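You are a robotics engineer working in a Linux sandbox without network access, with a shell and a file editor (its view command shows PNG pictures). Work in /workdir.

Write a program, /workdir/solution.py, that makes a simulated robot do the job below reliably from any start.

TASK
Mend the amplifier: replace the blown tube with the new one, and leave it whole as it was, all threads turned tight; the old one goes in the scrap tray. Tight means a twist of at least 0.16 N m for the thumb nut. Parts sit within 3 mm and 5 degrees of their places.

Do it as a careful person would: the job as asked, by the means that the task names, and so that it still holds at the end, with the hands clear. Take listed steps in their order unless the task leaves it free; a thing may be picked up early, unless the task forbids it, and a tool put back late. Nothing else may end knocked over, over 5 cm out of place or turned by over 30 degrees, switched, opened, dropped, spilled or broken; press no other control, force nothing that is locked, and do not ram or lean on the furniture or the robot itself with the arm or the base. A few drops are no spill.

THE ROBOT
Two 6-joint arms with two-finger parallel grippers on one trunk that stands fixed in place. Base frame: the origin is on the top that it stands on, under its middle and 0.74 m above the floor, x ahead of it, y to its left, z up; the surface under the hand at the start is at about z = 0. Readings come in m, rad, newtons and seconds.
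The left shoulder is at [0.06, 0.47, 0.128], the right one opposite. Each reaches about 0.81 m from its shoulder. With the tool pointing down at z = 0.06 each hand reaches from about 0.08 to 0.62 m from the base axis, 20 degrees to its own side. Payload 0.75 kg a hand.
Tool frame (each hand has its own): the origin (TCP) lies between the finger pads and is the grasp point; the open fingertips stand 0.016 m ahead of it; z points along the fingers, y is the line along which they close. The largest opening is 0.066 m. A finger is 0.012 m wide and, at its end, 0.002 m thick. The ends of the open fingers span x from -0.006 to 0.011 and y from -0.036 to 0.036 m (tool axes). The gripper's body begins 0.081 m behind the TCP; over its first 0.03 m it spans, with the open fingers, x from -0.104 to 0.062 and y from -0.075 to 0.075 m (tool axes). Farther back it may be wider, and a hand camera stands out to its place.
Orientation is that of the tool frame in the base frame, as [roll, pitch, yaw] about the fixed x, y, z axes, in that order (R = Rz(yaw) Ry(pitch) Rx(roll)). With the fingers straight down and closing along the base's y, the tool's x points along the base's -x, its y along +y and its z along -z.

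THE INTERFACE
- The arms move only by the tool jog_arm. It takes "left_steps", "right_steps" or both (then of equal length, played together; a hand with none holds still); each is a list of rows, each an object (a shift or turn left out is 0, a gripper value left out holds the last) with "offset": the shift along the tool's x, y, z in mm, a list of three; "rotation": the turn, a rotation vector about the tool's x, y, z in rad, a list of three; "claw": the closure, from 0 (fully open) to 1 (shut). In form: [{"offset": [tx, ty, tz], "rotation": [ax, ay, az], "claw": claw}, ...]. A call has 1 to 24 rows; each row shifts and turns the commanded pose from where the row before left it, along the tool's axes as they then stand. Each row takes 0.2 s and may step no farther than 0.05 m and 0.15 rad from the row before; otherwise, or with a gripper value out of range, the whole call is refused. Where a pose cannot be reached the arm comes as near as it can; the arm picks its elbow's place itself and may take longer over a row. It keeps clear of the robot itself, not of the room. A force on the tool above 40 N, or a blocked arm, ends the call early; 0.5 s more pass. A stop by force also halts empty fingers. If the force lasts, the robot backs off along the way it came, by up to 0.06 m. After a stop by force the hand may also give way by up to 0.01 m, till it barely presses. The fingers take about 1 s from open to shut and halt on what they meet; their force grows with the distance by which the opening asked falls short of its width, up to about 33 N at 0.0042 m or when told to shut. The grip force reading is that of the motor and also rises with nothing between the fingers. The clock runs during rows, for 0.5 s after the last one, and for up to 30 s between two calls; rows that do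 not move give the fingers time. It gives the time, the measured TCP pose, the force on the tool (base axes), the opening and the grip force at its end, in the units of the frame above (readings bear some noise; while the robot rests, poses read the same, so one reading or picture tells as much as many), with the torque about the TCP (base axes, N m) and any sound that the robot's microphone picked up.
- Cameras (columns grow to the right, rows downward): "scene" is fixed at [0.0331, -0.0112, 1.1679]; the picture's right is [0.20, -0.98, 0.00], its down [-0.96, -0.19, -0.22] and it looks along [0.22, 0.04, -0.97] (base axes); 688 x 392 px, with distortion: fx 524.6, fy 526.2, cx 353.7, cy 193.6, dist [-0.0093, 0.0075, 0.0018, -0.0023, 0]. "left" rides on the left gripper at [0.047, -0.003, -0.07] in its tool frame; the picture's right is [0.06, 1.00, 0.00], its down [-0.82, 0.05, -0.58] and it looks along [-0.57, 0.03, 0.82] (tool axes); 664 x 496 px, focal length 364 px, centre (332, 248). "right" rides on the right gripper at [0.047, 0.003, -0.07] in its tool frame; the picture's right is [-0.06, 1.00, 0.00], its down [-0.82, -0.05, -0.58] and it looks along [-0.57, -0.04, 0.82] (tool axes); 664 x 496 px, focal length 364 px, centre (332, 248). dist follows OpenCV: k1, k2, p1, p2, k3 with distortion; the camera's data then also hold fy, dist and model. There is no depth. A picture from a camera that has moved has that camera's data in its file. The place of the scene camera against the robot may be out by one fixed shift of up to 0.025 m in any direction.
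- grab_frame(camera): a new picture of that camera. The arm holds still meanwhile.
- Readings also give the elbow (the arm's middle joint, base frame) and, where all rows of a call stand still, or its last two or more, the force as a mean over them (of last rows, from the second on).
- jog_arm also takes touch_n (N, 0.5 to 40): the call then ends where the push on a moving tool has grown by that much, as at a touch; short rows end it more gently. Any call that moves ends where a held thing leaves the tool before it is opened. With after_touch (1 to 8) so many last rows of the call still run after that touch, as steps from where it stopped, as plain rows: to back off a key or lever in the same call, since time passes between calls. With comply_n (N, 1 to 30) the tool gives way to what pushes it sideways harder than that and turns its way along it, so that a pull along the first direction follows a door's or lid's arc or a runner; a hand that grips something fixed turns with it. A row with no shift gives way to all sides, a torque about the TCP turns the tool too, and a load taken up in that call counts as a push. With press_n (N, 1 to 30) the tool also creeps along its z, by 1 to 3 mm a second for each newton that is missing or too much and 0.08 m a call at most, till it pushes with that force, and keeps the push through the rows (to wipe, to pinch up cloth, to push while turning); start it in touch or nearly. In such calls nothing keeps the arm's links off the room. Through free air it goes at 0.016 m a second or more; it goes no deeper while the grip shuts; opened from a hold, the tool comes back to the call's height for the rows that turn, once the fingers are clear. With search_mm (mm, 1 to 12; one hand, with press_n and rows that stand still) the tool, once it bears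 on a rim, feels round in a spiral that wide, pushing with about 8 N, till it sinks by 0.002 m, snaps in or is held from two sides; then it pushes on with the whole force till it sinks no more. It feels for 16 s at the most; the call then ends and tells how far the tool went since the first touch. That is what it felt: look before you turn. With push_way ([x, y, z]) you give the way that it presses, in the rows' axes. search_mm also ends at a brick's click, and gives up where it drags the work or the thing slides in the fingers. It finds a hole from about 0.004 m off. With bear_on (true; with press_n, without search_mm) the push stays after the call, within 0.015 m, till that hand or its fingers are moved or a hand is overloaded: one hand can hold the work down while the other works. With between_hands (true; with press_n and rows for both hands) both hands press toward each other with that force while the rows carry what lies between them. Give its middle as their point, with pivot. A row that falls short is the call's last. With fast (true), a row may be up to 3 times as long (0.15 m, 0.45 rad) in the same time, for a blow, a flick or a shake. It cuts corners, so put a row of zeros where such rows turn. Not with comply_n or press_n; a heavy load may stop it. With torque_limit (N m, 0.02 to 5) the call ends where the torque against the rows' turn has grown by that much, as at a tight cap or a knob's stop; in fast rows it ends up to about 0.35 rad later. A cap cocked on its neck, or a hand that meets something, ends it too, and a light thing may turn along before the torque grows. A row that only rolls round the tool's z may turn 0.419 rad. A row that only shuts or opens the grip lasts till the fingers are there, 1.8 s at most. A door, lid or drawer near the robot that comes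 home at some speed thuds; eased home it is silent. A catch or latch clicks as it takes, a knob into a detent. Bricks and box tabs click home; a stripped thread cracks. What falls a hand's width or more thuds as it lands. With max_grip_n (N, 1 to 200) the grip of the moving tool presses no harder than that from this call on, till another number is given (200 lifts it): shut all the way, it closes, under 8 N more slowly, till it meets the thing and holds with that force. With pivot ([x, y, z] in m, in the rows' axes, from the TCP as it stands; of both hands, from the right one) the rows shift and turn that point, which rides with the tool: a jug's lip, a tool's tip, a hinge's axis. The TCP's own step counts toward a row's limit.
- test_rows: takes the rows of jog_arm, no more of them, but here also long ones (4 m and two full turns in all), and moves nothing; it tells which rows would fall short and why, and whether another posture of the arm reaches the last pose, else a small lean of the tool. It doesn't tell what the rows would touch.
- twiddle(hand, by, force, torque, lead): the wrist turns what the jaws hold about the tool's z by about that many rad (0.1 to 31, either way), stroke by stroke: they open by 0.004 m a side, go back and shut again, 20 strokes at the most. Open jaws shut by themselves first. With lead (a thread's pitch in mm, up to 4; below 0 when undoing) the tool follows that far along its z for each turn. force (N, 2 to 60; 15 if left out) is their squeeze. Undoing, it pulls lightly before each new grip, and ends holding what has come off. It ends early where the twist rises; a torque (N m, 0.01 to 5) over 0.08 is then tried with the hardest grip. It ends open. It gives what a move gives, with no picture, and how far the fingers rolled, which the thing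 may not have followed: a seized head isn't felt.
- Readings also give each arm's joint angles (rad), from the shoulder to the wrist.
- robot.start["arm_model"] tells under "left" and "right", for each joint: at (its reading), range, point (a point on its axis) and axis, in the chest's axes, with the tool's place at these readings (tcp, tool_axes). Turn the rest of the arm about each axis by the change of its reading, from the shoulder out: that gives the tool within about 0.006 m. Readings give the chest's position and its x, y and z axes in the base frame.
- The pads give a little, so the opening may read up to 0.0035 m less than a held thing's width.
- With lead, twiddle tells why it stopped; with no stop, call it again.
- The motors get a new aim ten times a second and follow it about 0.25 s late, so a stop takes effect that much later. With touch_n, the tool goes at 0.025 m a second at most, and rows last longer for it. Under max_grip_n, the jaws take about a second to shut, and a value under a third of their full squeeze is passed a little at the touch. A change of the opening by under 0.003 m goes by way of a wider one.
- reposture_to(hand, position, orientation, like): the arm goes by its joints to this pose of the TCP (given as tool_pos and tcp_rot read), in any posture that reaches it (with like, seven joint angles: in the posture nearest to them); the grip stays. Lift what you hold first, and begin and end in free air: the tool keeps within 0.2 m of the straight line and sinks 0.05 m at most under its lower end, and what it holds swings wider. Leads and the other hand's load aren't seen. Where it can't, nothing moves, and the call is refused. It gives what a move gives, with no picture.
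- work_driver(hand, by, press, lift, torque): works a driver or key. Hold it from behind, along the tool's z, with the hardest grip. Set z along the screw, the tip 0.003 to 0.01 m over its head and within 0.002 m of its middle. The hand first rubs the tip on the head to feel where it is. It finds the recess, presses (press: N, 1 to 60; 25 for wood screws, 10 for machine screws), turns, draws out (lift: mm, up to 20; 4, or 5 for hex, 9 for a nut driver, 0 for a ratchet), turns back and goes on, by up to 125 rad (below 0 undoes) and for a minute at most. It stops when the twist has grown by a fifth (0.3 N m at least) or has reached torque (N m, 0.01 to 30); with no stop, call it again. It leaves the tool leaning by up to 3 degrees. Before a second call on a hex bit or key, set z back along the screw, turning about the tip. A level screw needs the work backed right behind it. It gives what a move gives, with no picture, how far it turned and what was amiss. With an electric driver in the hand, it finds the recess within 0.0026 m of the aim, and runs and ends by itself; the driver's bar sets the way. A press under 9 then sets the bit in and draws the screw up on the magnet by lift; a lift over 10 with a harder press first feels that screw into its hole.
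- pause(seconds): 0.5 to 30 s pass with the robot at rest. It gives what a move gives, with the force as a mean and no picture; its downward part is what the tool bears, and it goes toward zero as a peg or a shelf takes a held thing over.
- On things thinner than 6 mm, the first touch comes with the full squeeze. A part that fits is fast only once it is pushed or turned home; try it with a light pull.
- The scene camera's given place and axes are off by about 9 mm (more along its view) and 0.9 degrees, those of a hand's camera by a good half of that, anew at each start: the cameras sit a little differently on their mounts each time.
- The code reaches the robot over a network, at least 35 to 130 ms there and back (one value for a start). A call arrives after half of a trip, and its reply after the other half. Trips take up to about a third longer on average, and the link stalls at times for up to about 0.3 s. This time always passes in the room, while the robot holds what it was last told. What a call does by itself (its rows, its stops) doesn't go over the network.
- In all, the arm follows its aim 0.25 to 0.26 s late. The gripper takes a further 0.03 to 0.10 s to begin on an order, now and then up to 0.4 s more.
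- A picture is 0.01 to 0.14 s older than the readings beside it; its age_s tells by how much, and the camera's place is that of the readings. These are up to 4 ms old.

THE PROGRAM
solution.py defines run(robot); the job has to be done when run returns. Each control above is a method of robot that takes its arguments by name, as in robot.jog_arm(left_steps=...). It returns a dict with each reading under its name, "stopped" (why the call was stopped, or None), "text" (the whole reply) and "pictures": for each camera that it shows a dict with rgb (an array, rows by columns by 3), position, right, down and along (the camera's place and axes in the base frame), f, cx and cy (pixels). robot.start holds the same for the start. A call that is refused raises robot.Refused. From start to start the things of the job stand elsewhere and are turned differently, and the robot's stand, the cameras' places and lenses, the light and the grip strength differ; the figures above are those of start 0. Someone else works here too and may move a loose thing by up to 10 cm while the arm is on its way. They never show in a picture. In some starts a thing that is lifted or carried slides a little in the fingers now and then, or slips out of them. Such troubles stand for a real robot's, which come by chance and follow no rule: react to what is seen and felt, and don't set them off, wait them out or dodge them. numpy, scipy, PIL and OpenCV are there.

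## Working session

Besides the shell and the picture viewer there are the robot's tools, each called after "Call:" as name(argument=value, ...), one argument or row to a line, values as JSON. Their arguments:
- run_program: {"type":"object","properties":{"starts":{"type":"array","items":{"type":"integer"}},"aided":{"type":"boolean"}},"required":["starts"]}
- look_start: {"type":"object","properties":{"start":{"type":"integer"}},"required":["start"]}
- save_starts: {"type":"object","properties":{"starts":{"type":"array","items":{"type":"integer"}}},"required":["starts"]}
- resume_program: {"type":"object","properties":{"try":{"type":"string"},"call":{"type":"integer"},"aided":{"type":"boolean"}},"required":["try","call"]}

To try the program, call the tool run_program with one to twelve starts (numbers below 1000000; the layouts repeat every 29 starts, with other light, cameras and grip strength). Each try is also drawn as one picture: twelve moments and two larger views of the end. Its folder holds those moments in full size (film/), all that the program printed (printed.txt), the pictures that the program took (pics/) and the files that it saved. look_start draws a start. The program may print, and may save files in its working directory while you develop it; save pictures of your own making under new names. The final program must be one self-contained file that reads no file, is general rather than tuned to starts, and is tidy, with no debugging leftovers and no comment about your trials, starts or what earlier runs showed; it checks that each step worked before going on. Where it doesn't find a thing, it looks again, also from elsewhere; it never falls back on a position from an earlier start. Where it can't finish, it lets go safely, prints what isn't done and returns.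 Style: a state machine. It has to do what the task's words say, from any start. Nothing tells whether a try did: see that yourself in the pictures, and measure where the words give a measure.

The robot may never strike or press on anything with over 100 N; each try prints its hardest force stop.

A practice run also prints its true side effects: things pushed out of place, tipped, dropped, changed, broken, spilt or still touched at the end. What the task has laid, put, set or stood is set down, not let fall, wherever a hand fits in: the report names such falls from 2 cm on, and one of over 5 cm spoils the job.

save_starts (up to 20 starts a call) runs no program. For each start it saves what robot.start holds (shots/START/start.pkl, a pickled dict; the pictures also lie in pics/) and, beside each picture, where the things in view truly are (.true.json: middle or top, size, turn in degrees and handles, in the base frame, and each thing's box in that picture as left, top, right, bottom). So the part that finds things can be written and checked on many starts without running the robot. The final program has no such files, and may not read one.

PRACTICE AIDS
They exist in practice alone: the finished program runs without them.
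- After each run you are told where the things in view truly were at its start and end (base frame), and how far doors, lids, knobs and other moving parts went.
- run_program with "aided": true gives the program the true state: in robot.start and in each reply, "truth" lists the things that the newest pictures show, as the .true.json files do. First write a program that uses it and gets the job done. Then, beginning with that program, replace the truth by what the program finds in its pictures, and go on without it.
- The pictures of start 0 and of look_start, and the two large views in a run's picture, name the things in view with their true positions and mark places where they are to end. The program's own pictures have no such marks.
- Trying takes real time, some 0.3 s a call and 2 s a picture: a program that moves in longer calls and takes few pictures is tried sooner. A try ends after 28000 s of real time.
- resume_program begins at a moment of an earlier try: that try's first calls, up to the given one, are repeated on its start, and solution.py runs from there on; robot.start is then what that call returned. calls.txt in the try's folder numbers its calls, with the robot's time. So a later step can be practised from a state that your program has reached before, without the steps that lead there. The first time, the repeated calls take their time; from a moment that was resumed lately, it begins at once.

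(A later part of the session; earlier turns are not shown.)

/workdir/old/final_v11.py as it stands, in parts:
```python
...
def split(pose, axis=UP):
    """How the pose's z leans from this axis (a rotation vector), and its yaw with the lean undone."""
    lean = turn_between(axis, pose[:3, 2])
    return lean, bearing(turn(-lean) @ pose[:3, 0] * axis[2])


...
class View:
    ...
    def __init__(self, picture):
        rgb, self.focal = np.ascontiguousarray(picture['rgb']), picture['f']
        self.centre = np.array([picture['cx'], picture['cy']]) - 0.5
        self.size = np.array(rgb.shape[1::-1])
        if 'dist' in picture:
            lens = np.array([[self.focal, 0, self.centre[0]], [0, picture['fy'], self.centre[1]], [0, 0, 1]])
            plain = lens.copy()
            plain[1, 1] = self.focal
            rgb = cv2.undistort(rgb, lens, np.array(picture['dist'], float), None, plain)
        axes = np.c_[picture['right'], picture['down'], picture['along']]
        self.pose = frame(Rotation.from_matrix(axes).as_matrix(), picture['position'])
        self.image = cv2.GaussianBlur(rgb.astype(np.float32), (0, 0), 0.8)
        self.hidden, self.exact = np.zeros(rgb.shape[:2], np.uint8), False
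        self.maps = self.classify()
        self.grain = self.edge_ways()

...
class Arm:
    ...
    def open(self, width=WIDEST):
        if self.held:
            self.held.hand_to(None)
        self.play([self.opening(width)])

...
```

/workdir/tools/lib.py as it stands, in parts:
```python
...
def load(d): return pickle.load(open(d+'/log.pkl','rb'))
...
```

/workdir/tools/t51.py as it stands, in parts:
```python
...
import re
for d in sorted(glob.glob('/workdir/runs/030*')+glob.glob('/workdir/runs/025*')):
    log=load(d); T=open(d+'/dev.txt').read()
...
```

Call:
run_program(
  starts=[2025,2026,2027,2028,2029,2030,2031,2032,2033,2034,2035,2036],
)

```text
start 2025: the program ran to its end; ended at 901 s after 487 calls; force stops 0; side effects: none; picture: runs/038_start2025/film.png
truly, at the start (base frame, m): tube cage middle [0.147, -0.08, 0.123], turned -90.0 degrees; new tube middle [0.06, 0.226, 0.043], turned -28.0 degrees; thumb nut middle [0.147, 0.046, 0.068], turned -90.0 degrees; thumb nut middle [0.147, -0.206, 0.068], turned -90.0 degrees; scrap tray inside top [0.242, 0.155, 0.004], turned -90.0 degrees; bass neck leaflet middle [0.491, 0.56, 0.133], turned -90.0 degrees; tube amplifier middle [0.181, -0.08, 0.062], turned -90.0 degrees; tuner nut middle [0.226, 0.505, 0.012], turned 90.0 degrees; amplifier leaflet middle [0.445, 0.001, 0.133], turned -85.0 degrees; tuner nut middle [0.226, 0.545, 0.012], turned 90.0 degrees; tuner washer middle [0.188, 0.505, 0.016], turned 90.0 degrees; bass neck middle [0.317, 0.566, 0.016], turned -90.0 degrees; tuner washer middle [0.188, 0.545, 0.016], turned 90.0 degrees; peg board middle [0.207, 0.565, 0.01], turned -90.0 degrees; bass tuner middle [0.215, 0.687, 0.027], turned -90.0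 degrees; bass tuner middle [0.215, 0.741, 0.027], turned -90.0 degrees
truly, at the end (base frame, m): tube cage middle [0.147, -0.081, 0.123], turned -90.0 degrees; thumb nut middle [0.147, 0.046, 0.067], turned -104.0 degrees; thumb nut middle [0.147, -0.206, 0.067], turned -98.0 degrees; blown tube middle [0.249, 0.155, 0.02], turned -76.0 degrees; scrap tray inside top [0.242, 0.155, 0.004], turned -90.0 degrees; tuner washer middle [0.188, 0.505, 0.016], turned 90.0 degrees; tuner nut middle [0.226, 0.505, 0.012], turned 90.0 degrees; tuner washer middle [0.188, 0.545, 0.016], turned 90.0 degrees; tuner nut middle [0.226, 0.545, 0.012], turned 90.0 degrees; peg board middle [0.207, 0.565, 0.01], turned -90.0 degrees; bass neck middle [0.317, 0.566, 0.016], turned -90.0 degrees; silver pole piece middle [0.185, -0.666, 0.017], turned 90.0 degrees; bass neck leaflet middle [0.491, 0.56, 0.133], turned -90.0 degrees; bass tuner middle [0.215, 0.687, 0.027], turned -90.0 degrees; pole holder middle [0.167, -0.73, 0.007], turned -90.0 degrees; cream bobbin middle [0.272, -0.74, 0.007], turned -90.0 degrees
The amplifier is mended and the blown tube is in the scrap tray.

start 2026: the program ran to its end; ended at 1035 s after 585 calls; force stops 0; side effects: none; picture: runs/038_start2026/film.png
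truly, at the start (base frame, m): tube cage middle [0.247, -0.08, 0.123], turned -90.0 degrees; new tube middle [0.097, 0.175, 0.043], turned 110.0 degrees; thumb nut middle [0.247, 0.046, 0.068], turned -90.0 degrees; thumb nut middle [0.247, -0.206, 0.068], turned -90.0 degrees; scrap tray inside top [0.342, 0.155, 0.004], turned -90.0 degrees; tube amplifier middle [0.281, -0.08, 0.062], turned -90.0 degrees; tube rest middle [0.197, 0.145, 0.01], turned -90.0 degrees; scrap tray middle [0.342, 0.155, 0.016], turned -90.0 degrees; amplifier leaflet middle [0.571, -0.147, 0.133], turned -92.0 degrees
truly, at the end (base frame, m): tube cage middle [0.247, -0.08, 0.123], turned -90.0 degrees; thumb nut middle [0.247, 0.046, 0.067], turned -96.0 degrees; thumb nut middle [0.247, -0.206, 0.067], turned -98.0 degrees; blown tube middle [0.338, 0.148, 0.02], turned -74.0 degrees; scrap tray inside top [0.342, 0.155, 0.004], turned -90.0 degrees; tuner washer middle [0.288, 0.505, 0.016], turned 90.0 degrees; tuner washer middle [0.288, 0.545, 0.016], turned 90.0 degrees; tuner nut middle [0.326, 0.505, 0.012], turned 90.0 degrees; peg board middle [0.307, 0.565, 0.01], turned -90.0 degrees; gold pole piece middle [0.249, -0.666, 0.017], turned 90.0 degrees; silver pole piece middle [0.285, -0.666, 0.017], turned 90.0 degrees; bass neck middle [0.417, 0.566, 0.016], turned -90.0 degrees; pole holder middle [0.267, -0.73, 0.007], turned -90.0 degrees; bass tuner middle [0.315, 0.741, 0.027], turned -90.0 degrees; cream bobbin middle [0.372, -0.74, 0.007], turned -90.0 degrees; tube rest middle [0.197, 0.145, 0.01], turned -90.0 degrees
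Trouble in the step start_nut: the left thumb nut cannot be made out in the hand.
The amplifier is mended and the blown tube is in the scrap tray.

start 2027: the program ran to its end; ended at 910 s after 478 calls; force stops 0; side effects: none; picture: runs/038_start2027/film.png
truly, at the start (base frame, m): tube cage middle [0.197, -0.18, 0.123], turned -90.0 degrees; rectifier tube middle [0.197, -0.236, 0.102], turned -90.0 degrees; new tube middle [0.287, 0.162, 0.043], turned 55.0 degrees; thumb nut middle [0.197, -0.054, 0.068], turned -90.0 degrees; thumb nut middle [0.197, -0.306, 0.068], turned -90.0 degrees; blown tube middle [0.197, -0.18, 0.102], turned -90.0 degrees; scrap tray inside top [0.292, 0.055, 0.004], turned -90.0 degrees; tuner nut middle [0.276, 0.445, 0.012], turned 90.0 degrees; tube amplifier middle [0.231, -0.18, 0.062], turned -90.0 degrees; tuner washer middle [0.238, 0.445, 0.016], turned 90.0 degrees; bass neck middle [0.367, 0.466, 0.016], turned -90.0 degrees; amplifier leaflet middle [0.486, -0.228, 0.133], turned -92.0 degrees; tuner nut middle [0.276, 0.405, 0.012], turned 90.0 degrees; tuner washer middle [0.238, 0.405, 0.016], turned 90.0 degrees; peg board middle [0.257, 0.465, 0.01], turned -90.0 degrees; bass neck leaflet middle [0.541, 0.46, 0.133], turned -90.0 degrees
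truly, at the end (base frame, m): tube cage middle [0.198, -0.18, 0.123], turned -90.0 degrees; rectifier tube middle [0.197, -0.236, 0.102], turned -90.0 degrees; new tube middle [0.197, -0.18, 0.102], turned -91.0 degrees; thumb nut middle [0.197, -0.054, 0.067], turned -105.0 degrees; thumb nut middle [0.197, -0.306, 0.067], turned -110.0 degrees; blown tube middle [0.293, 0.05, 0.02], turned -88.0 degrees; scrap tray inside top [0.292, 0.055, 0.004], turned -90.0 degrees; tuner washer middle [0.238, 0.445, 0.016], turned 90.0 degrees; tuner washer middle [0.238, 0.405, 0.016], turned 90.0 degrees; tuner nut middle [0.276, 0.445, 0.012], turned 90.0 degrees; peg board middle [0.257, 0.465, 0.01], turned -90.0 degrees; tuner nut middle [0.276, 0.405, 0.012], turned 90.0 degrees; bass tuner middle [0.265, 0.587, 0.027], turned -90.0 degrees; bass neck middle [0.367, 0.466, 0.016], turned -90.0 degrees; bass tuner middle [0.265, 0.641, 0.027], turned -90.0 degrees; bass tuner middle [0.265, 0.695, 0.027], turned -90.0 degrees
The amplifier is mended and the blown tube is in the scrap tray.

start 2028: the program ran to its end; ended at 907 s after 472 calls; force stops 0; side effects: none; picture: runs/038_start2028/film.png
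truly, at the start (base frame, m): tube cage middle [0.247, -0.08, 0.123], turned -90.0 degrees; new tube middle [0.112, 0.212, 0.016], turned 154.0 degrees; thumb nut middle [0.247, 0.046, 0.068], turned -90.0 degrees; thumb nut middle [0.247, -0.206, 0.068], turned -90.0 degrees; scrap tray inside top [0.342, 0.155, 0.004], turned -90.0 degrees; tube amplifier middle [0.281, -0.08, 0.062], turned -90.0 degrees; tuner washer middle [0.288, 0.505, 0.016], turned 90.0 degrees; tuner nut middle [0.326, 0.505, 0.012], turned 90.0 degrees; tuner washer middle [0.288, 0.545, 0.016], turned 90.0 degrees; tuner nut middle [0.326, 0.545, 0.012], turned 90.0 degrees; peg board middle [0.307, 0.565, 0.01], turned -90.0 degrees; bass neck middle [0.417, 0.566, 0.016], turned -90.0 degrees; amplifier leaflet middle [0.563, -0.121, 0.133], turned -94.0 degrees; bass neck leaflet middle [0.59, 0.56, 0.133], turned -90.0 degrees; bass tuner middle [0.315, 0.687, 0.027], turned -90.0 degrees; bass tuner middle [0.315, 0.741, 0.027], turned -90.0 degrees
truly, at the end (base frame, m): tube cage middle [0.247, -0.079, 0.123], turned -90.0 degrees; thumb nut middle [0.247, 0.046, 0.067], turned -110.0 degrees; thumb nut middle [0.247, -0.206, 0.067], turned -95.0 degrees; blown tube middle [0.341, 0.155, 0.02], turned -75.0 degrees; scrap tray inside top [0.342, 0.155, 0.004], turned -90.0 degrees; tuner washer middle [0.288, 0.505, 0.016], turned 90.0 degrees; tuner washer middle [0.288, 0.545, 0.016], turned 90.0 degrees; tuner nut middle [0.326, 0.505, 0.012], turned 90.0 degrees; peg board middle [0.307, 0.565, 0.01], turned -90.0 degrees; gold pole piece middle [0.249, -0.666, 0.017], turned 90.0 degrees; silver pole piece middle [0.285, -0.666, 0.017], turned 90.0 degrees; bass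 neck middle [0.417, 0.566, 0.016], turned -90.0 degrees; pole holder middle [0.267, -0.73, 0.007], turned -90.0 degrees; cream bobbin middle [0.372, -0.74, 0.007], turned -90.0 degrees; bass neck leaflet middle [0.59, 0.56, 0.133], turned -90.0 degrees; scrap tray middle [0.342, 0.155, 0.016], turned -90.0 degrees
The amplifier is mended and the blown tube is in the scrap tray.

start 2029: the program ran to its end; ended at 883 s after 480 calls; force stops 0; side effects: none; picture: runs/038_start2029/film.png
truly, at the start (base frame, m): tube cage middle [0.247, -0.08, 0.123], turned -90.0 degrees; rectifier tube middle [0.247, -0.136, 0.102], turned -90.0 degrees; new tube middle [0.039, 0.163, 0.043], turned 93.0 degrees; thumb nut middle [0.247, 0.046, 0.068], turned -90.0 degrees; thumb nut middle [0.247, -0.206, 0.068], turned -90.0 degrees; blown tube middle [0.247, -0.08, 0.102], turned -90.0 degrees; scrap tray inside top [0.342, 0.155, 0.004], turned -90.0 degrees; tube amplifier middle [0.281, -0.08, 0.062], turned -90.0 degrees; tube rest middle [0.197, 0.145, 0.01], turned -90.0 degrees; scrap tray middle [0.342, 0.155, 0.016], turned -90.0 degrees; amplifier leaflet middle [0.545, -0.175, 0.133], turned -87.0 degrees
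truly, at the end (base frame, m): tube cage middle [0.248, -0.08, 0.123], turned -90.0 degrees; rectifier tube middle [0.247, -0.136, 0.102], turned -90.0 degrees; new tube middle [0.247, -0.08, 0.102], turned -90.0 degrees; thumb nut middle [0.247, 0.046, 0.067], turned -96.0 degrees; thumb nut middle [0.247, -0.206, 0.067], turned -111.0 degrees; blown tube middle [0.332, 0.144, 0.02], turned -70.0 degrees; scrap tray inside top [0.342, 0.155, 0.004], turned -90.0 degrees; tuner washer middle [0.288, 0.505, 0.016], turned 90.0 degrees; tuner washer middle [0.288, 0.545, 0.016], turned 90.0 degrees; tuner nut middle [0.326, 0.505, 0.012], turned 90.0 degrees; tuner nut middle [0.326, 0.545, 0.012], turned 90.0 degrees; peg board middle [0.307, 0.565, 0.01], turned -90.0 degrees; gold pole piece middle [0.249, -0.666, 0.017], turned 90.0 degrees; silver pole piece middle [0.285, -0.666, 0.017], turned 90.0 degrees; bass neck middle [0.417, 0.566, 0.016], turned -90.0 degrees; bass tuner middle [0.315, 0.687, 0.027], turned -90.0 degrees
The amplifier is mended and the blown tube is in the scrap tray.

start 2030: the program ran to its end; ended at 857 s after 457 calls; force stops 0; side effects: none; picture: runs/038_start2030/film.png
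truly, at the start (base frame, m): tube cage middle [0.297, -0.13, 0.123], turned -90.0 degrees; rectifier tube middle [0.297, -0.186, 0.102], turned -90.0 degrees; new tube middle [0.092, 0.037, 0.043], turned -19.0 degrees; thumb nut middle [0.297, -0.004, 0.068], turned -90.0 degrees; thumb nut middle [0.297, -0.256, 0.068], turned -90.0 degrees; blown tube middle [0.297, -0.13, 0.102], turned -90.0 degrees; scrap tray inside top [0.392, 0.105, 0.004], turned -90.0 degrees; tube amplifier middle [0.331, -0.13, 0.062], turned -90.0 degrees; tuner washer middle [0.338, 0.455, 0.016], turned 90.0 degrees; tuner washer middle [0.338, 0.495, 0.016], turned 90.0 degrees; tuner nut middle [0.376, 0.455, 0.012], turned 90.0 degrees; tuner nut middle [0.376, 0.495, 0.012], turned 90.0 degrees; peg board middle [0.357, 0.515, 0.01], turned -90.0 degrees; bass tuner middle [0.365, 0.637, 0.027], turned -90.0 degrees; bass neck middle [0.467, 0.516, 0.016], turned -90.0 degrees; bass tuner middle [0.365, 0.691, 0.027], turned -90.0 degrees
truly, at the end (base frame, m): tube cage middle [0.295, -0.13, 0.123], turned -91.0 degrees; rectifier tube middle [0.294, -0.186, 0.102], turned -91.0 degrees; new tube middle [0.295, -0.13, 0.102], turned -91.0 degrees; thumb nut middle [0.297, -0.004, 0.067], turned -111.0 degrees; thumb nut middle [0.293, -0.256, 0.067], turned -92.0 degrees; blown tube middle [0.386, 0.113, 0.02], turned -88.0 degrees; scrap tray inside top [0.392, 0.105, 0.004], turned -90.0 degrees; peg board middle [0.357, 0.515, 0.01], turned -90.0 degrees; tuner nut middle [0.376, 0.455, 0.012], turned 90.0 degrees; gold pole piece middle [0.299, -0.716, 0.017], turned 90.0 degrees; bass neck middle [0.467, 0.516, 0.016], turned -90.0 degrees; silver pole piece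 middle [0.335, -0.716, 0.017], turned 90.0 degrees; pole holder middle [0.317, -0.78, 0.007], turned -90.0 degrees; tube amplifier middle [0.329, -0.131, 0.062], turned -91.0 degrees
The amplifier is mended and the blown tube is in the scrap tray.

start 2031: the program ran to its end; ended at 860 s after 444 calls; force stops 0; side effects: none; picture: runs/038_start2031/film.png
truly, at the start (base frame, m): tube cage middle [0.247, -0.08, 0.123], turned -90.0 degrees; rectifier tube middle [0.247, -0.136, 0.102], turned -90.0 degrees; new tube middle [0.081, 0.067, 0.043], turned 156.0 degrees; thumb nut middle [0.247, 0.046, 0.068], turned -90.0 degrees; thumb nut middle [0.247, -0.206, 0.068], turned -90.0 degrees; blown tube middle [0.247, -0.08, 0.102], turned -90.0 degrees; scrap tray inside top [0.342, 0.155, 0.004], turned -90.0 degrees; tube amplifier middle [0.281, -0.08, 0.062], turned -90.0 degrees; tuner washer middle [0.288, 0.505, 0.016], turned 90.0 degrees; tuner nut middle [0.326, 0.505, 0.012], turned 90.0 degrees; tuner washer middle [0.288, 0.545, 0.016], turned 90.0 degrees; amplifier leaflet middle [0.526, -0.144, 0.133], turned -100.0 degrees; tuner nut middle [0.326, 0.545, 0.012], turned 90.0 degrees; peg board middle [0.307, 0.565, 0.01], turned -90.0 degrees; bass neck middle [0.417, 0.566, 0.016], turned -90.0 degrees; bass tuner middle [0.315, 0.687, 0.027], turned -90.0 degrees
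truly, at the end (base frame, m): tube cage middle [0.247, -0.079, 0.123], turned -90.0 degrees; rectifier tube middle [0.247, -0.136, 0.102], turned -90.0 degrees; new tube middle [0.247, -0.08, 0.102], turned -89.0 degrees; thumb nut middle [0.247, 0.046, 0.067], turned -123.0 degrees; thumb nut middle [0.247, -0.206, 0.067], turned -110.0 degrees; blown tube middle [0.343, 0.152, 0.02], turned -74.0 degrees; scrap tray inside top [0.342, 0.155, 0.004], turned -90.0 degrees; tuner washer middle [0.288, 0.505, 0.016], turned 90.0 degrees; tuner washer middle [0.288, 0.545, 0.016], turned 90.0 degrees; tuner nut middle [0.326, 0.505, 0.012], turned 90.0 degrees; tuner nut middle [0.326, 0.545, 0.012], turned 90.0 degrees; peg board middle [0.307, 0.565, 0.01], turned -90.0 degrees; gold pole piece middle [0.249, -0.666, 0.017], turned 90.0 degrees; silver pole piece middle [0.285, -0.666, 0.017], turned 90.0 degrees; bass neck middle [0.417, 0.566, 0.016], turned -90.0 degrees; bass tuner middle [0.315, 0.687, 0.027], turned -90.0 degrees
The amplifier is mended and the blown tube is in the scrap tray.

start 2032: the program ran to its end; ended at 941 s after 486 calls; force stops 0; side effects: none; picture: runs/038_start2032/film.png
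truly, at the start (base frame, m): tube cage middle [0.247, -0.08, 0.123], turned -90.0 degrees; new tube middle [0.111, 0.224, 0.043], turned 0.0 degrees; thumb nut middle [0.247, 0.046, 0.068], turned -90.0 degrees; thumb nut middle [0.247, -0.206, 0.068], turned -90.0 degrees; blown tube middle [0.247, -0.08, 0.102], turned -90.0 degrees; scrap tray inside top [0.342, 0.155, 0.004], turned -90.0 degrees; tube amplifier middle [0.281, -0.08, 0.062], turned -90.0 degrees; tuner washer middle [0.288, 0.505, 0.016], turned 90.0 degrees; tuner nut middle [0.326, 0.505, 0.012], turned 90.0 degrees; tuner washer middle [0.288, 0.545, 0.016], turned 90.0 degrees; tuner nut middle [0.326, 0.545, 0.012], turned 90.0 degrees; peg board middle [0.307, 0.565, 0.01], turned -90.0 degrees; bass neck middle [0.417, 0.566, 0.016], turned -90.0 degrees; amplifier leaflet middle [0.542, -0.081, 0.133], turned -94.0 degrees; bass tuner middle [0.315, 0.687, 0.027], turned -90.0 degrees; bass neck leaflet middle [0.591, 0.56, 0.133], turned -90.0 degrees
truly, at the end (base frame, m): tube cage middle [0.248, -0.08, 0.123], turned -90.0 degrees; new tube middle [0.247, -0.08, 0.102], turned -90.0 degrees; thumb nut middle [0.247, 0.046, 0.067], turned -96.0 degrees; thumb nut middle [0.247, -0.206, 0.067], turned -92.0 degrees; blown tube middle [0.339, 0.156, 0.02], turned -75.0 degrees; scrap tray inside top [0.342, 0.155, 0.004], turned -90.0 degrees; tuner washer middle [0.288, 0.505, 0.016], turned 90.0 degrees; peg board middle [0.307, 0.565, 0.01], turned -90.0 degrees; gold pole piece middle [0.249, -0.666, 0.017], turned 90.0 degrees; silver pole piece middle [0.285, -0.666, 0.017], turned 90.0 degrees; bass neck middle [0.417, 0.566, 0.016], turned -90.0 degrees; bass tuner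 middle [0.315, 0.687, 0.027], turned -90.0 degrees; pole holder middle [0.267, -0.73, 0.007], turned -90.0 degrees; bass tuner middle [0.315, 0.741, 0.027], turned -90.0 degrees; cream bobbin middle [0.372, -0.74, 0.007], turned -90.0 degrees; tube rest middle [0.197, 0.145, 0.01], turned -90.0 degrees
The amplifier is mended and the blown tube is in the scrap tray.

start 2033: the program ran to its end; ended at 1222 s after 669 calls; force stops 0; side effects: none; picture: runs/038_start2033/film.png
truly, at the start (base frame, m): tube cage middle [0.197, -0.13, 0.123], turned -90.0 degrees; rectifier tube middle [0.197, -0.186, 0.102], turned -90.0 degrees; new tube middle [0.069, -0.143, 0.043], turned -70.0 degrees; thumb nut middle [0.197, -0.004, 0.068], turned -90.0 degrees; thumb nut middle [0.197, -0.256, 0.068], turned -90.0 degrees; blown tube middle [0.197, -0.13, 0.102], turned -90.0 degrees; scrap tray inside top [0.292, 0.105, 0.004], turned -90.0 degrees; tuner nut middle [0.276, 0.455, 0.012], turned 90.0 degrees; tuner nut middle [0.276, 0.495, 0.012], turned 90.0 degrees; tuner washer middle [0.238, 0.455, 0.016], turned 90.0 degrees; tuner washer middle [0.238, 0.495, 0.016], turned 90.0 degrees; bass neck middle [0.367, 0.516, 0.016], turned -90.0 degrees; peg board middle [0.257, 0.515, 0.01], turned -90.0 degrees; bass neck leaflet middle [0.541, 0.51, 0.133], turned -90.0 degrees; tube amplifier middle [0.231, -0.13, 0.062], turned -90.0 degrees; bass tuner middle [0.265, 0.637, 0.027], turned -90.0 degrees
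truly, at the end (base frame, m): tube cage middle [0.198, -0.131, 0.123], turned -90.0 degrees; rectifier tube middle [0.197, -0.186, 0.102], turned -90.0 degrees; new tube middle [0.197, -0.13, 0.102], turned -89.0 degrees; thumb nut middle [0.197, -0.004, 0.067], turned -107.0 degrees; thumb nut middle [0.197, -0.256, 0.067], turned -93.0 degrees; blown tube middle [0.3, 0.094, 0.019], turned -86.0 degrees; scrap tray inside top [0.292, 0.105, 0.004], turned -90.0 degrees; tuner washer middle [0.238, 0.455, 0.016], turned 90.0 degrees; tuner washer middle [0.238, 0.495, 0.016], turned 90.0 degrees; tuner nut middle [0.276, 0.455, 0.012], turned 90.0 degrees; tuner nut middle [0.276, 0.495, 0.012], turned 90.0 degrees; peg board middle [0.257, 0.515, 0.01], turned -90.0 degrees; bass neck middle [0.367, 0.516, 0.016], turned -90.0 degrees; bass tuner middle [0.265, 0.637, 0.027], turned -90.0 degrees; silver pole piece middle [0.235, -0.716, 0.017], turned 90.0 degrees; bass tuner middle [0.265, 0.691, 0.027], turned -90.0 degrees
The amplifier is mended and the blown tube is in the scrap tray.

start 2034: the program ran to its end; ended at 941 s after 486 calls; force stops 0; side effects: none; picture: runs/038_start2034/film.png
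truly, at the start (base frame, m): tube cage middle [0.247, -0.08, 0.123], turned -90.0 degrees; rectifier tube middle [0.247, -0.136, 0.102], turned -90.0 degrees; new tube middle [0.091, 0.033, 0.016], turned -6.0 degrees; thumb nut middle [0.247, 0.046, 0.068], turned -90.0 degrees; thumb nut middle [0.247, -0.206, 0.068], turned -90.0 degrees; blown tube middle [0.247, -0.08, 0.102], turned -90.0 degrees; scrap tray inside top [0.342, 0.155, 0.004], turned -90.0 degrees; tube amplifier middle [0.281, -0.08, 0.062], turned -90.0 degrees; tuner washer middle [0.288, 0.505, 0.016], turned 90.0 degrees; tuner nut middle [0.326, 0.505, 0.012], turned 90.0 degrees; tuner washer middle [0.288, 0.545, 0.016], turned 90.0 degrees; tuner nut middle [0.326, 0.545, 0.012], turned 90.0 degrees; peg board middle [0.307, 0.565, 0.01], turned -90.0 degrees; bass neck middle [0.417, 0.566, 0.016], turned -90.0 degrees; amplifier leaflet middle [0.53, -0.051, 0.133], turned -88.0 degrees; bass neck leaflet middle [0.591, 0.56, 0.133], turned -90.0 degrees
truly, at the end (base frame, m): tube cage middle [0.247, -0.081, 0.123], turned -90.0 degrees; rectifier tube middle [0.247, -0.136, 0.102], turned -90.0 degrees; new tube middle [0.247, -0.08, 0.102], turned -90.0 degrees; thumb nut middle [0.247, 0.046, 0.067], turned -111.0 degrees; blown tube middle [0.334, 0.172, 0.02], turned -82.0 degrees; scrap tray inside top [0.342, 0.155, 0.004], turned -90.0 degrees; gold pole piece middle [0.249, -0.666, 0.017], turned 90.0 degrees; silver pole piece middle [0.285, -0.666, 0.017], turned 90.0 degrees; bass neck middle [0.417, 0.566, 0.016], turned -90.0 degrees; pole holder middle [0.267, -0.73, 0.007], turned -90.0 degrees; cream bobbin middle [0.372, -0.74, 0.007], turned -90.0 degrees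; bass neck leaflet middle [0.591, 0.56, 0.133], turned -90.0 degrees; scrap tray middle [0.342, 0.155, 0.016], turned -90.0 degrees; black bobbin middle [0.432, -0.74, 0.007], turned -90.0 degrees; tube rest middle [0.11, 0.133, 0.01], turned -96.0 degrees
The amplifier is mended and the blown tube is in the scrap tray.

start 2035: the program ran to its end; ended at 1021 s after 547 calls; force stops 0; side effects: none; picture: runs/038_start2035/film.png
truly, at the start (base frame, m): tube cage middle [0.297, -0.23, 0.123], turned -90.0 degrees; rectifier tube middle [0.297, -0.286, 0.102], turned -90.0 degrees; new tube middle [0.031, -0.108, 0.043], turned 119.0 degrees; thumb nut middle [0.297, -0.104, 0.068], turned -90.0 degrees; thumb nut middle [0.297, -0.356, 0.068], turned -90.0 degrees; blown tube middle [0.297, -0.23, 0.102], turned -90.0 degrees; scrap tray inside top [0.392, 0.005, 0.004], turned -90.0 degrees; tuner washer middle [0.338, 0.395, 0.016], turned 90.0 degrees; bass tuner middle [0.365, 0.537, 0.027], turned -90.0 degrees; tube amplifier middle [0.331, -0.23, 0.062], turned -90.0 degrees; peg board middle [0.357, 0.415, 0.01], turned -90.0 degrees; tuner nut middle [0.376, 0.395, 0.012], turned 90.0 degrees; tuner washer middle [0.338, 0.355, 0.016], turned 90.0 degrees; bass tuner middle [0.365, 0.591, 0.027], turned -90.0 degrees; tuner nut middle [0.376, 0.355, 0.012], turned 90.0 degrees; bass neck middle [0.467, 0.416, 0.016], turned -90.0 degrees
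truly, at the end (base frame, m): tube cage middle [0.297, -0.23, 0.123], turned -90.0 degrees; rectifier tube middle [0.297, -0.286, 0.102], turned -90.0 degrees; new tube middle [0.297, -0.23, 0.102], turned -89.0 degrees; thumb nut middle [0.297, -0.104, 0.067], turned -139.0 degrees; thumb nut middle [0.297, -0.356, 0.067], turned 178.0 degrees; blown tube middle [0.399, 0.016, 0.02], turned -91.0 degrees; scrap tray inside top [0.392, 0.005, 0.004], turned -90.0 degrees; tuner washer middle [0.338, 0.395, 0.016], turned 90.0 degrees; tuner washer middle [0.338, 0.355, 0.016], turned 90.0 degrees; peg board middle [0.357, 0.415, 0.01], turned -90.0 degrees; tuner nut middle [0.376, 0.395, 0.012], turned 90.0 degrees; tuner nut middle [0.376, 0.355, 0.012], turned 90.0 degrees; tube amplifier middle [0.331, -0.23, 0.062], turned -90.0 degrees; bass neck middle [0.467, 0.416, 0.016], turned -90.0 degrees; gold pole piece middle [0.299, -0.816, 0.017], turned 90.0 degrees; silver pole piece middle [0.335, -0.816, 0.017], turned 90.0 degrees
The amplifier is mended and the blown tube is in the scrap tray.

start 2036: the program ran to its end; ended at 979 s after 511 calls; force stops 0; side effects: none; picture: runs/038_start2036/film.png
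truly, at the start (base frame, m): tube cage middle [0.247, -0.08, 0.123], turned -90.0 degrees; rectifier tube middle [0.247, -0.136, 0.102], turned -90.0 degrees; new tube middle [0.115, 0.267, 0.043], turned -148.0 degrees; thumb nut middle [0.247, 0.046, 0.068], turned -90.0 degrees; thumb nut middle [0.247, -0.206, 0.068], turned -90.0 degrees; blown tube middle [0.247, -0.08, 0.102], turned -90.0 degrees; scrap tray inside top [0.342, 0.155, 0.004], turned -90.0 degrees; tube amplifier middle [0.281, -0.08, 0.062], turned -90.0 degrees; tube rest middle [0.197, 0.145, 0.01], turned -90.0 degrees; scrap tray middle [0.342, 0.155, 0.016], turned -90.0 degrees; amplifier leaflet middle [0.537, -0.194, 0.133], turned -91.0 degrees
truly, at the end (base frame, m): tube cage middle [0.247, -0.079, 0.123], turned -90.0 degrees; rectifier tube middle [0.247, -0.136, 0.102], turned -90.0 degrees; new tube middle [0.247, -0.08, 0.102], turned -89.0 degrees; thumb nut middle [0.247, 0.046, 0.067], turned -104.0 degrees; thumb nut middle [0.247, -0.206, 0.067], turned -100.0 degrees; blown tube middle [0.349, 0.15, 0.02], turned -73.0 degrees; scrap tray inside top [0.342, 0.155, 0.004], turned -90.0 degrees; tuner nut middle [0.326, 0.505, 0.012], turned 90.0 degrees; peg board middle [0.307, 0.565, 0.01], turned -90.0 degrees; gold pole piece middle [0.249, -0.666, 0.017], turned 90.0 degrees; silver pole piece middle [0.285, -0.666, 0.017], turned 90.0 degrees; bass neck middle [0.417, 0.566, 0.016], turned -90.0 degrees; pole holder middle [0.267, -0.73, 0.007], turned -90.0 degrees; cream bobbin middle [0.372, -0.74, 0.007], turned -90.0 degrees; tube rest middle [0.197, 0.145, 0.01], turned -90.0 degrees; bass neck leaflet middle [0.591, 0.56, 0.133], turned -90.0 degrees
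Trouble in the step pick: the right thumb nut left the fingers.
The amplifier is mended and the blown tube is in the scrap tray.
```

```bash
cd /workdir
cat > tools/seat.py <<'E'
# seat.py RUN:ampx,ampy (new tube after letting go) | RUN:left / RUN:right (that hand's last picture)
import sys,glob,json,cv2,numpy as np
ims=[]
for a in sys.argv[1:]:
    r,p=a.split(':'); d=glob.glob('/workdir/runs/'+r)[0]
    js=[(f,json.load(open(f))) for f in sorted(glob.glob(d+'/pics/*.json')) if 'true' not in f]
    if p in('left','right'): f=[f for f,j in js if p in f][-1]
    else:
        amp=np.array([*map(float,p.split(','))])/1000
        f=[f for f,j in js if 'right' in f and np.linalg.norm(np.array(j['position'][:2])-amp-(-0.047,0))<0.048 and j['position'][2]<0.27 and j['along'][0]>0.3][-1]
    im=cv2.imread(f[:-4]+'png'); im=cv2.resize((255*(im/255)**0.7).astype(np.uint8),None,fx=0.48,fy=0.48,interpolation=cv2.INTER_AREA)
    cv2.putText(im,r.split('start')[-1]+' '+f.split('/')[-1][:-5],(3,230),0,0.5,(0,255,255),1); ims.append(im)
while len(ims)%4: ims.append(0*ims[0])
cv2.imwrite('/workdir/view/a.png',np.vstack([np.hstack(ims[i:i+4]) for i in range(0,len(ims),4)]))
E
python3 tools/seat.py 038_start2025:147,-80 038_start2026:247,-80 038_start2028:247,-80 038_start2034:right 2>&1 | tail -3; tools/build
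```

```text
(no output)
```

View /workdir/view/a.png

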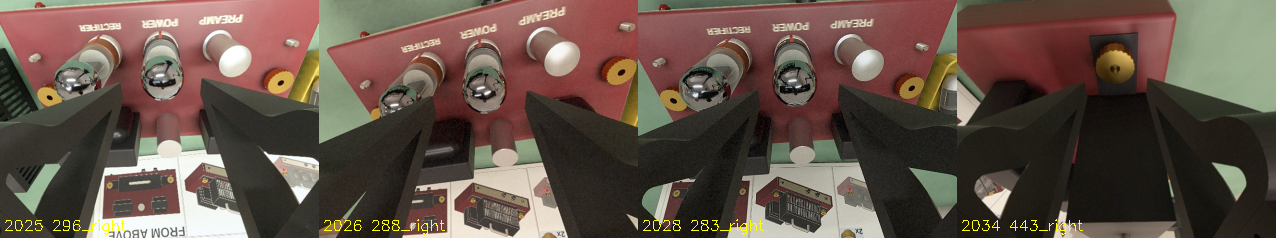

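Call:
run_program(
  starts=[2030,2001,2033,2026],
  aided=true,
)

```text
start 2030: the program ran to its end; ended at 852 s after 459 calls; force stops 0; side effects: none; picture: runs/039_start2030/film.png
truly, at the start (base frame, m): tube cage middle [0.297, -0.13, 0.123], turned -90.0 degrees; rectifier tube middle [0.297, -0.186, 0.102], turned -90.0 degrees; new tube middle [0.092, 0.037, 0.043], turned -19.0 degrees; thumb nut middle [0.297, -0.004, 0.068], turned -90.0 degrees; thumb nut middle [0.297, -0.256, 0.068], turned -90.0 degrees; blown tube middle [0.297, -0.13, 0.102], turned -90.0 degrees; scrap tray inside top [0.392, 0.105, 0.004], turned -90.0 degrees; tube amplifier middle [0.331, -0.13, 0.062], turned -90.0 degrees; tuner washer middle [0.338, 0.455, 0.016], turned 90.0 degrees; tuner washer middle [0.338, 0.495, 0.016], turned 90.0 degrees; tuner nut middle [0.376, 0.455, 0.012], turned 90.0 degrees; tuner nut middle [0.376, 0.495, 0.012], turned 90.0 degrees; peg board middle [0.357, 0.515, 0.01], turned -90.0 degrees; bass tuner middle [0.365, 0.637, 0.027], turned -90.0 degrees; bass neck middle [0.467, 0.516, 0.016], turned -90.0 degrees; bass tuner middle [0.365, 0.691, 0.027], turned -90.0 degrees
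truly, at the end (base frame, m): tube cage middle [0.297, -0.129, 0.123], turned -90.0 degrees; rectifier tube middle [0.297, -0.186, 0.102], turned -90.0 degrees; new tube middle [0.297, -0.13, 0.102], turned -90.0 degrees; thumb nut middle [0.297, -0.004, 0.067], turned -111.0 degrees; thumb nut middle [0.297, -0.256, 0.067], turned -94.0 degrees; blown tube middle [0.371, 0.104, 0.02], turned -73.0 degrees; scrap tray inside top [0.392, 0.105, 0.004], turned -90.0 degrees; peg board middle [0.357, 0.515, 0.01], turned -90.0 degrees; tuner nut middle [0.376, 0.455, 0.012], turned 90.0 degrees; gold pole piece middle [0.299, -0.716, 0.017], turned 90.0 degrees; bass neck middle [0.467, 0.516, 0.016], turned -90.0 degrees; silver pole piece middle [0.335, -0.716, 0.017], turned 90.0 degrees; pole holder middle [0.317, -0.78, 0.007], turned -90.0 degrees; tube amplifier middle [0.33, -0.13, 0.062], turned -90.0 degrees
The amplifier is mended and the blown tube is in the scrap tray.

start 2001: the program ran to its end; ended at 875 s after 453 calls; force stops 0; side effects: none; picture: runs/039_start2001/film.png
truly, at the start (base frame, m): tube cage middle [0.297, -0.13, 0.123], turned -90.0 degrees; rectifier tube middle [0.297, -0.186, 0.102], turned -90.0 degrees; new tube middle [0.092, 0.037, 0.043], turned -19.0 degrees; thumb nut middle [0.297, -0.004, 0.068], turned -90.0 degrees; thumb nut middle [0.297, -0.256, 0.068], turned -90.0 degrees; blown tube middle [0.297, -0.13, 0.102], turned -90.0 degrees; scrap tray inside top [0.392, 0.105, 0.004], turned -90.0 degrees; tube amplifier middle [0.331, -0.13, 0.062], turned -90.0 degrees; tuner washer middle [0.338, 0.455, 0.016], turned 90.0 degrees; tuner washer middle [0.338, 0.495, 0.016],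 turned 90.0 degrees; tuner nut middle [0.376, 0.455, 0.012], turned 90.0 degrees; tuner nut middle [0.376, 0.495, 0.012], turned 90.0 degrees; peg board middle [0.357, 0.515, 0.01], turned -90.0 degrees; bass tuner middle [0.365, 0.637, 0.027], turned -90.0 degrees; bass neck middle [0.467, 0.516, 0.016], turned -90.0 degrees; bass tuner middle [0.365, 0.691, 0.027], turned -90.0 degrees
truly, at the end (base frame, m): tube cage middle [0.298, -0.13, 0.123], turned -90.0 degrees; rectifier tube middle [0.297, -0.186, 0.102], turned -90.0 degrees; new tube middle [0.297, -0.13, 0.102], turned -90.0 degrees; thumb nut middle [0.297, -0.004, 0.067], turned -110.0 degrees; thumb nut middle [0.297, -0.256, 0.067], turned -94.0 degrees; blown tube middle [0.389, 0.107, 0.02], turned -87.0 degrees; scrap tray inside top [0.392, 0.105, 0.004], turned -90.0 degrees; tuner washer middle [0.338, 0.455, 0.016], turned 90.0 degrees; tuner washer middle [0.338, 0.495, 0.016], turned 90.0 degrees; peg board middle [0.357, 0.515, 0.01], turned -90.0 degrees; tuner nut middle [0.376, 0.455, 0.012], turned 90.0 degrees; tuner nut middle [0.376, 0.495, 0.012], turned 90.0 degrees; bass tuner middle [0.365, 0.637, 0.027], turned -90.0 degrees; gold pole piece middle [0.299, -0.716, 0.017], turned 90.0 degrees; bass neck middle [0.467, 0.516, 0.016], turned -90.0 degrees; bass tuner middle [0.365, 0.691, 0.027], turned -90.0 degrees
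The amplifier is mended and the blown tube is in the scrap tray.

start 2033: the program ran to its end; ended at 880 s after 463 calls; force stops 0; side effects: none; picture: runs/039_start2033/film.png
truly, at the start (base frame, m): tube cage middle [0.197, -0.13, 0.123], turned -90.0 degrees; rectifier tube middle [0.197, -0.186, 0.102], turned -90.0 degrees; new tube middle [0.069, -0.143, 0.043], turned -70.0 degrees; thumb nut middle [0.197, -0.004, 0.068], turned -90.0 degrees; thumb nut middle [0.197, -0.256, 0.068], turned -90.0 degrees; blown tube middle [0.197, -0.13, 0.102], turned -90.0 degrees; scrap tray inside top [0.292, 0.105, 0.004], turned -90.0 degrees; tuner nut middle [0.276, 0.455, 0.012], turned 90.0 degrees; tuner nut middle [0.276, 0.495, 0.012], turned 90.0 degrees; tuner washer middle [0.238, 0.455, 0.016], turned 90.0 degrees; tuner washer middle [0.238, 0.495, 0.016], turned 90.0 degrees; bass neck middle [0.367, 0.516, 0.016], turned -90.0 degrees; peg board middle [0.257, 0.515, 0.01], turned -90.0 degrees; bass neck leaflet middle [0.541, 0.51, 0.133], turned -90.0 degrees; tube amplifier middle [0.231, -0.13, 0.062], turned -90.0 degrees; bass tuner middle [0.265, 0.637, 0.027], turned -90.0 degrees
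truly, at the end (base frame, m): tube cage middle [0.197, -0.13, 0.123], turned -90.0 degrees; rectifier tube middle [0.197, -0.186, 0.102], turned -90.0 degrees; new tube middle [0.197, -0.13, 0.102], turned -91.0 degrees; thumb nut middle [0.197, -0.004, 0.067], turned 159.0 degrees; thumb nut middle [0.197, -0.256, 0.067], turned -109.0 degrees; blown tube middle [0.289, 0.101, 0.02], turned -91.0 degrees; scrap tray inside top [0.292, 0.105, 0.004], turned -90.0 degrees; tuner washer middle [0.238, 0.455, 0.016], turned 90.0 degrees; tuner washer middle [0.238, 0.495, 0.016], turned 90.0 degrees; tuner nut middle [0.276, 0.455, 0.012], turned 90.0 degrees; tuner nut middle [0.276, 0.495, 0.012], turned 90.0 degrees; peg board middle [0.257, 0.515, 0.01], turned -90.0 degrees; bass neck middle [0.367, 0.516, 0.016], turned -90.0 degrees; bass tuner middle [0.265, 0.637, 0.027], turned -90.0 degrees; bass tuner middle [0.265, 0.691, 0.027], turned -90.0 degrees; silver pole piece middle [0.235, -0.716, 0.017], turned 90.0 degrees
The amplifier is mended and the blown tube is in the scrap tray.

start 2026: the program ran to its end; ended at 938 s after 491 calls; force stops 0; side effects: none; picture: runs/039_start2026/film.png
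truly, at the start (base frame, m): tube cage middle [0.247, -0.08, 0.123], turned -90.0 degrees; new tube middle [0.097, 0.175, 0.043], turned 110.0 degrees; thumb nut middle [0.247, 0.046, 0.068], turned -90.0 degrees; thumb nut middle [0.247, -0.206, 0.068], turned -90.0 degrees; scrap tray inside top [0.342, 0.155, 0.004], turned -90.0 degrees; tube amplifier middle [0.281, -0.08, 0.062], turned -90.0 degrees; tube rest middle [0.197, 0.145, 0.01], turned -90.0 degrees; scrap tray middle [0.342, 0.155, 0.016], turned -90.0 degrees; amplifier leaflet middle [0.571, -0.147, 0.133], turned -92.0 degrees
truly, at the end (base frame, m): tube cage middle [0.245, -0.073, 0.123], turned -90.0 degrees; thumb nut middle [0.245, 0.052, 0.067], turned -105.0 degrees; thumb nut middle [0.245, -0.2, 0.067], turned -92.0 degrees; blown tube middle [0.328, 0.145, 0.02], turned -75.0 degrees; scrap tray inside top [0.342, 0.155, 0.004], turned -90.0 degrees; tuner washer middle [0.288, 0.505, 0.016], turned 90.0 degrees; tuner nut middle [0.326, 0.505, 0.012], turned 90.0 degrees; peg board middle [0.307, 0.565, 0.01], turned -90.0 degrees; gold pole piece middle [0.249, -0.666, 0.017], turned 90.0 degrees; silver pole piece middle [0.285, -0.666, 0.017], turned 90.0 degrees; bass neck middle [0.417, 0.566, 0.016], turned -90.0 degrees; pole holder middle [0.267, -0.73, 0.007], turned -90.0 degrees; bass tuner middle [0.315, 0.741, 0.027], turned -90.0 degrees; cream bobbin middle [0.372, -0.74, 0.007], turned -90.0 degrees; tube rest middle [0.197, 0.145, 0.01], turned -90.0 degrees; bass neck leaflet middle [0.59, 0.56, 0.133], turned -90.0 degrees
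Trouble in the step undo_nut: the left hand was stopped: stopped in row 10 (left hand): the held thing left the tool; the commanded pose is now the measured one.
The amplifier is mended and the blown tube is in the scrap tray.
```

```bash
cd /workdir && cp old/final_v11.py solution.py; cat exp/dev.py | head -90; cat tools/seg tools/story | head -40
```

```text
# ======== dev wrapper
import pickle, time, traceback, sys
LOG=[]; TXT=open('dev.txt','w'); NCALL=[0]
def f1(a,n=1): return '['+' '.join(f'{x:.{n}f}' for x in np.ravel(a))+']'
def say(*a): print(*a,file=TXT,flush=True)
def pstr(T):
    lean=turn_between(-UP,T[:3,2]); return f1(T[:3,3]/MM)+f1(lean[:2]/DEG)+' hd %.1f'%(bearing(-turn(-lean)@T[:3,0])/DEG)
def ostr(T):
    lean=turn_between(UP,T[:3,2]); return f1(T[:3,3]/MM)+f1(lean[:2]/DEG)+' yaw %.1f'%(bearing(turn(-lean)@T[:3,0])/DEG)
class Rec:
    def __init__(s,r): s._r=r; s.start=r.start; s.Refused=r.Refused; s.truth=r.start.get('truth'); LOG.append(('start',{},r.start))
    def __getattr__(s,n):
        def f(**kw):
            o=getattr(s._r,n)(**kw); NCALL[0]+=1
            LOG.append((n,kw,o))
            if o.get('truth'): s.truth=o['truth']
            s.lastkw=(n,{k:(v if 'steps' not in k else len(v)) for k,v in kw.items()})
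            return o
        return f
_note=Arm.note
def note(s,o):
    _note(s,o)
    if not hasattr(s,'aim'): return
    std=('time_s','left_','right_','chest','left joints','right joints','truth','stops so far')
    extra=[l for l in o['text'].split('\n') if not l.startswith(std)]
    n,kw=s.robot.lastkw
    say(f"#{NCALL[0]} t{o['time_s']:.0f} {s.side[0]} {n[:3]}",*[f'{k}={v}' if 'steps' not in k else v for k,v in kw.items()],'|',pstr(s.pose),'F'+f1(s.force,0),'Tz%.2f w%.1f'%(s.torque[2],s.width/MM),*extra)
Arm.note=note
_fit=Fit.__init__; NFIT=[0]
def fit_init(s,views,solids,camera,cov,*a,**kw):
    t=time.time(); _fit(s,views,solids,camera,cov,*a,**kw); NFIT[0]+=1; s.no=NFIT[0]
    who=[f.name for f in traceback.extract_stack()[-5:-1]]
    s.chi=norm(np.linalg.lstsq(s.root,s.x,rcond=1e-6)[0])
    if who[-1]=='update': say(f'#{NCALL[0]}   f{s.no} {who[-3]}/{who[-2]} {s.score:.2f} n{s.count} chi{s.chi:.1f}'); draw(s)
def draw(s):
    ims=[]
    for v in s.views[-2:]:
        im=np.ascontiguousarray((255*(v.image[...,::-1].clip(0,255)/255)**0.7).astype(np.uint8)); c=s.camera(v,s.x)
        P,N,C=v.outline(c,s.solids,s.others,s.keep)
        cv2.drawContours(im,cv2.findContours(v.hidden.astype(np.uint8),cv2.RETR_LIST,cv2.CHAIN_APPROX_SIMPLE)[0],-1,(120,60,0),1)
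        if len(P):
            px=v.pixels(apply(inv(c),P)); off,ok=v.find_edges(px,unit((N@c[:3,:3])[:,:2]),C,3)
            for u,g in zip(px,ok&(abs(off)<1.5)): cv2.circle(im,tuple(np.round(u).astype(int)),1,(255,255,0) if g else (255,0,255),-1)
        ims.append(cv2.copyMakeBorder(im,0,496-im.shape[0],0,0,cv2.BORDER_CONSTANT)[:,:664])
    cv2.imwrite(f'fit{s.no:03d}.jpg',np.hstack(ims),[cv2.IMWRITE_JPEG_QUALITY,85])
Fit.__init__=fit_init
_ft=fit_thing; FITS=[]
def fit_thing(*a,**k):
    f=_ft(*a,**k); FITS.append(f); return f
def versus(b,th):
    t=b.robot.truth; t=t['things'] if isinstance(t,dict) else t or []
    n={'cage':'tube cage'}.get(th.name,th.name.replace('left ','').replace('right ',''))
    for x in t:
        if x['name']=='tube amplifier': AMP0[:]=np.r_[np.subtract(x['centre'][:2],(.034,0)),0]
    c=apply(inv(b.amplifier),th.centre)
    m=[(norm(x['centre']-AMP0-c),'TRUE-est'+f1((x['centre']-AMP0-c)/MM)+' yaw %.0f tilt %.0f'%(x['yaw']+90,x['tilt'])) for x in t if x['name']==n]
    return min(m)[1] if m else ''
AMP0=np.zeros(3)
def watch(name):
    old=getattr(Bench,name)
    def f(b,th,views,*a,**k):
        FITS.clear(); t=time.time(); before=None if th.local is None else th.local.copy(); CASES.append((NCALL[0],name,th.name,[v.no for v in views],k,dumps(b)))
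        r=old(b,th,views,*a,**k)
        fit=(min(FITS,key=lambda f:norm(f.pose[:3,3]-th.pose[:3,3])) if r else max(FITS,key=lambda f:f.score)) if FITS else None
        if fit: draw(fit)
        d=pose_step(inv(before)@th.local) if r and before is not None else np.zeros(6)
        say(f'#{NCALL[0]}   {name} {th.name}:','ok' if r else 'FAIL',fit and f'f{fit.no} {fit.score:.2f}/{fit.merit:.2f} n{fit.count} of{len(FITS)}',ostr(inv(b.amplifier)@th.pose)+' d%.1fmm %.1fdeg'%(norm(d[3:])/MM,norm(d[:3])/DEG)+(' unmarked' if not getattr(th,'marked',1) else '')+' '+versus(b,th) if r else '',f'({time.time()-t:.1f}s)')
        return r
    setattr(Bench,name,f)
CASES=[]; watch('locate'); watch('gauge')
import io,base64,zlib
class _P(pickle.Pickler):
    def persistent_id(s,o):
        if isinstance(o,Rec): return 'robot'
        if isinstance(o,type) and globals().get(o.__name__) is o and o.__module__==__name__: return o.__name__
        if isinstance(o,View): return 'none'
        if isinstance(o,np.ndarray) and o.shape==GRID.shape: return 'GRID'
        if isinstance(o,list):
            for n in ('NUT','CAGE','TUBE','TRAY'):
                if o is globals()[n]: return n
GRID=TableMap().grid
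def dumps(obj):
    b=io.BytesIO(); _P(b).dump(obj); return zlib.compress(b.getvalue())
def unsnap(robot):
    u=pickle.Unpickler(io.BytesIO(zlib.decompress(base64.b64decode(SNAP)))); u.persistent_load=lambda n:robot if n=='robot' else globals().get(n)
    NCALL[0],NFIT[0],AMP0[:],obj=u.load(); return obj
VIEWS=[]; SNAPS=[]
def record(name):
    old=getattr(Bench,name)
#!/bin/bash
# seg RUNglob FROM TO : dev log between call numbers
/workdir/tools/show $(ls -d /workdir/runs/$1) | awk -v a=$2 -v b=$3 '{ if (match($0,/#[0-9]+/)) n=substr($0,RSTART+1,RLENGTH-1)+0; if (n>=a && n<=b) print }' | sed 's/ thumb nut/ nut/' | cut -c1-${W:-200}
#!/bin/bash
# story RUNglob FROM TO : states, troubles and looks only
W=300 /workdir/tools/seg "$1" $2 $3 | grep -E '===|!!!|locate|gauge|g=200|heard' | sed 's/ nut//; s/ yaw [-0-9.]*//g; s/ d[0-9.]*mm [0-9.]*deg//; s/ n[0-9]* of[0-9]*//; s/TRUE-est/T-e/; s/  */ /g; s/\.[0-9]\([] ]\)/\1/g' | awk '/^===/{printf "\n%s %s:", $2,$3; next}{printf " |%s", $0}' | sed 's/|#[0-9]* \(locate\|gauge\) \(left\|right\):/|\1/g; s/ ok//g; s/|locate f/|L/g; s/|gauge f/|G/g; s/ tilt / t/g; s/ F\[[^]]*\] Tz[-0-9.]*//g; s/ t[0-9]* \([lr]\) [0-9]* g=200 |/\1/g' ; echo
```

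```bash
cd /workdir && grep -n -E "^===|TROUBLE|rouble" runs/039_start2026/dev.txt | cut -c1-170 | head -24
```

```text
1:=== #0 survey None
27:=== #21 undo_nut left thumb nut
36:!!! TROUBLE the left hand was stopped: stopped in row 10 (left hand): the held thing left the tool; the commanded pose is now the measured one
37:=== #28 recover left thumb nut
42:=== #32 undo_nut left thumb nut
57:=== #45 undo_nut left thumb nut
70:=== #56 lift_nut left thumb nut
83:=== #66 lift_nut left thumb nut
97:=== #77 set_aside left thumb nut
116:=== #92 undo_nut right thumb nut
127:=== #101 undo_nut right thumb nut
140:=== #112 undo_nut right thumb nut
151:=== #121 lift_nut right thumb nut
163:=== #130 set_aside right thumb nut
180:=== #143 pick cage
196:=== #156 set_aside cage
214:=== #170 pick blown tube
229:=== #182 scrap blown tube
259:=== #206 find new tube
266:=== #210 pick new tube
279:=== #220 set_aside new tube
297:=== #234 pick new tube
314:=== #248 plug_in new tube
349:=== #277 pick cage
```

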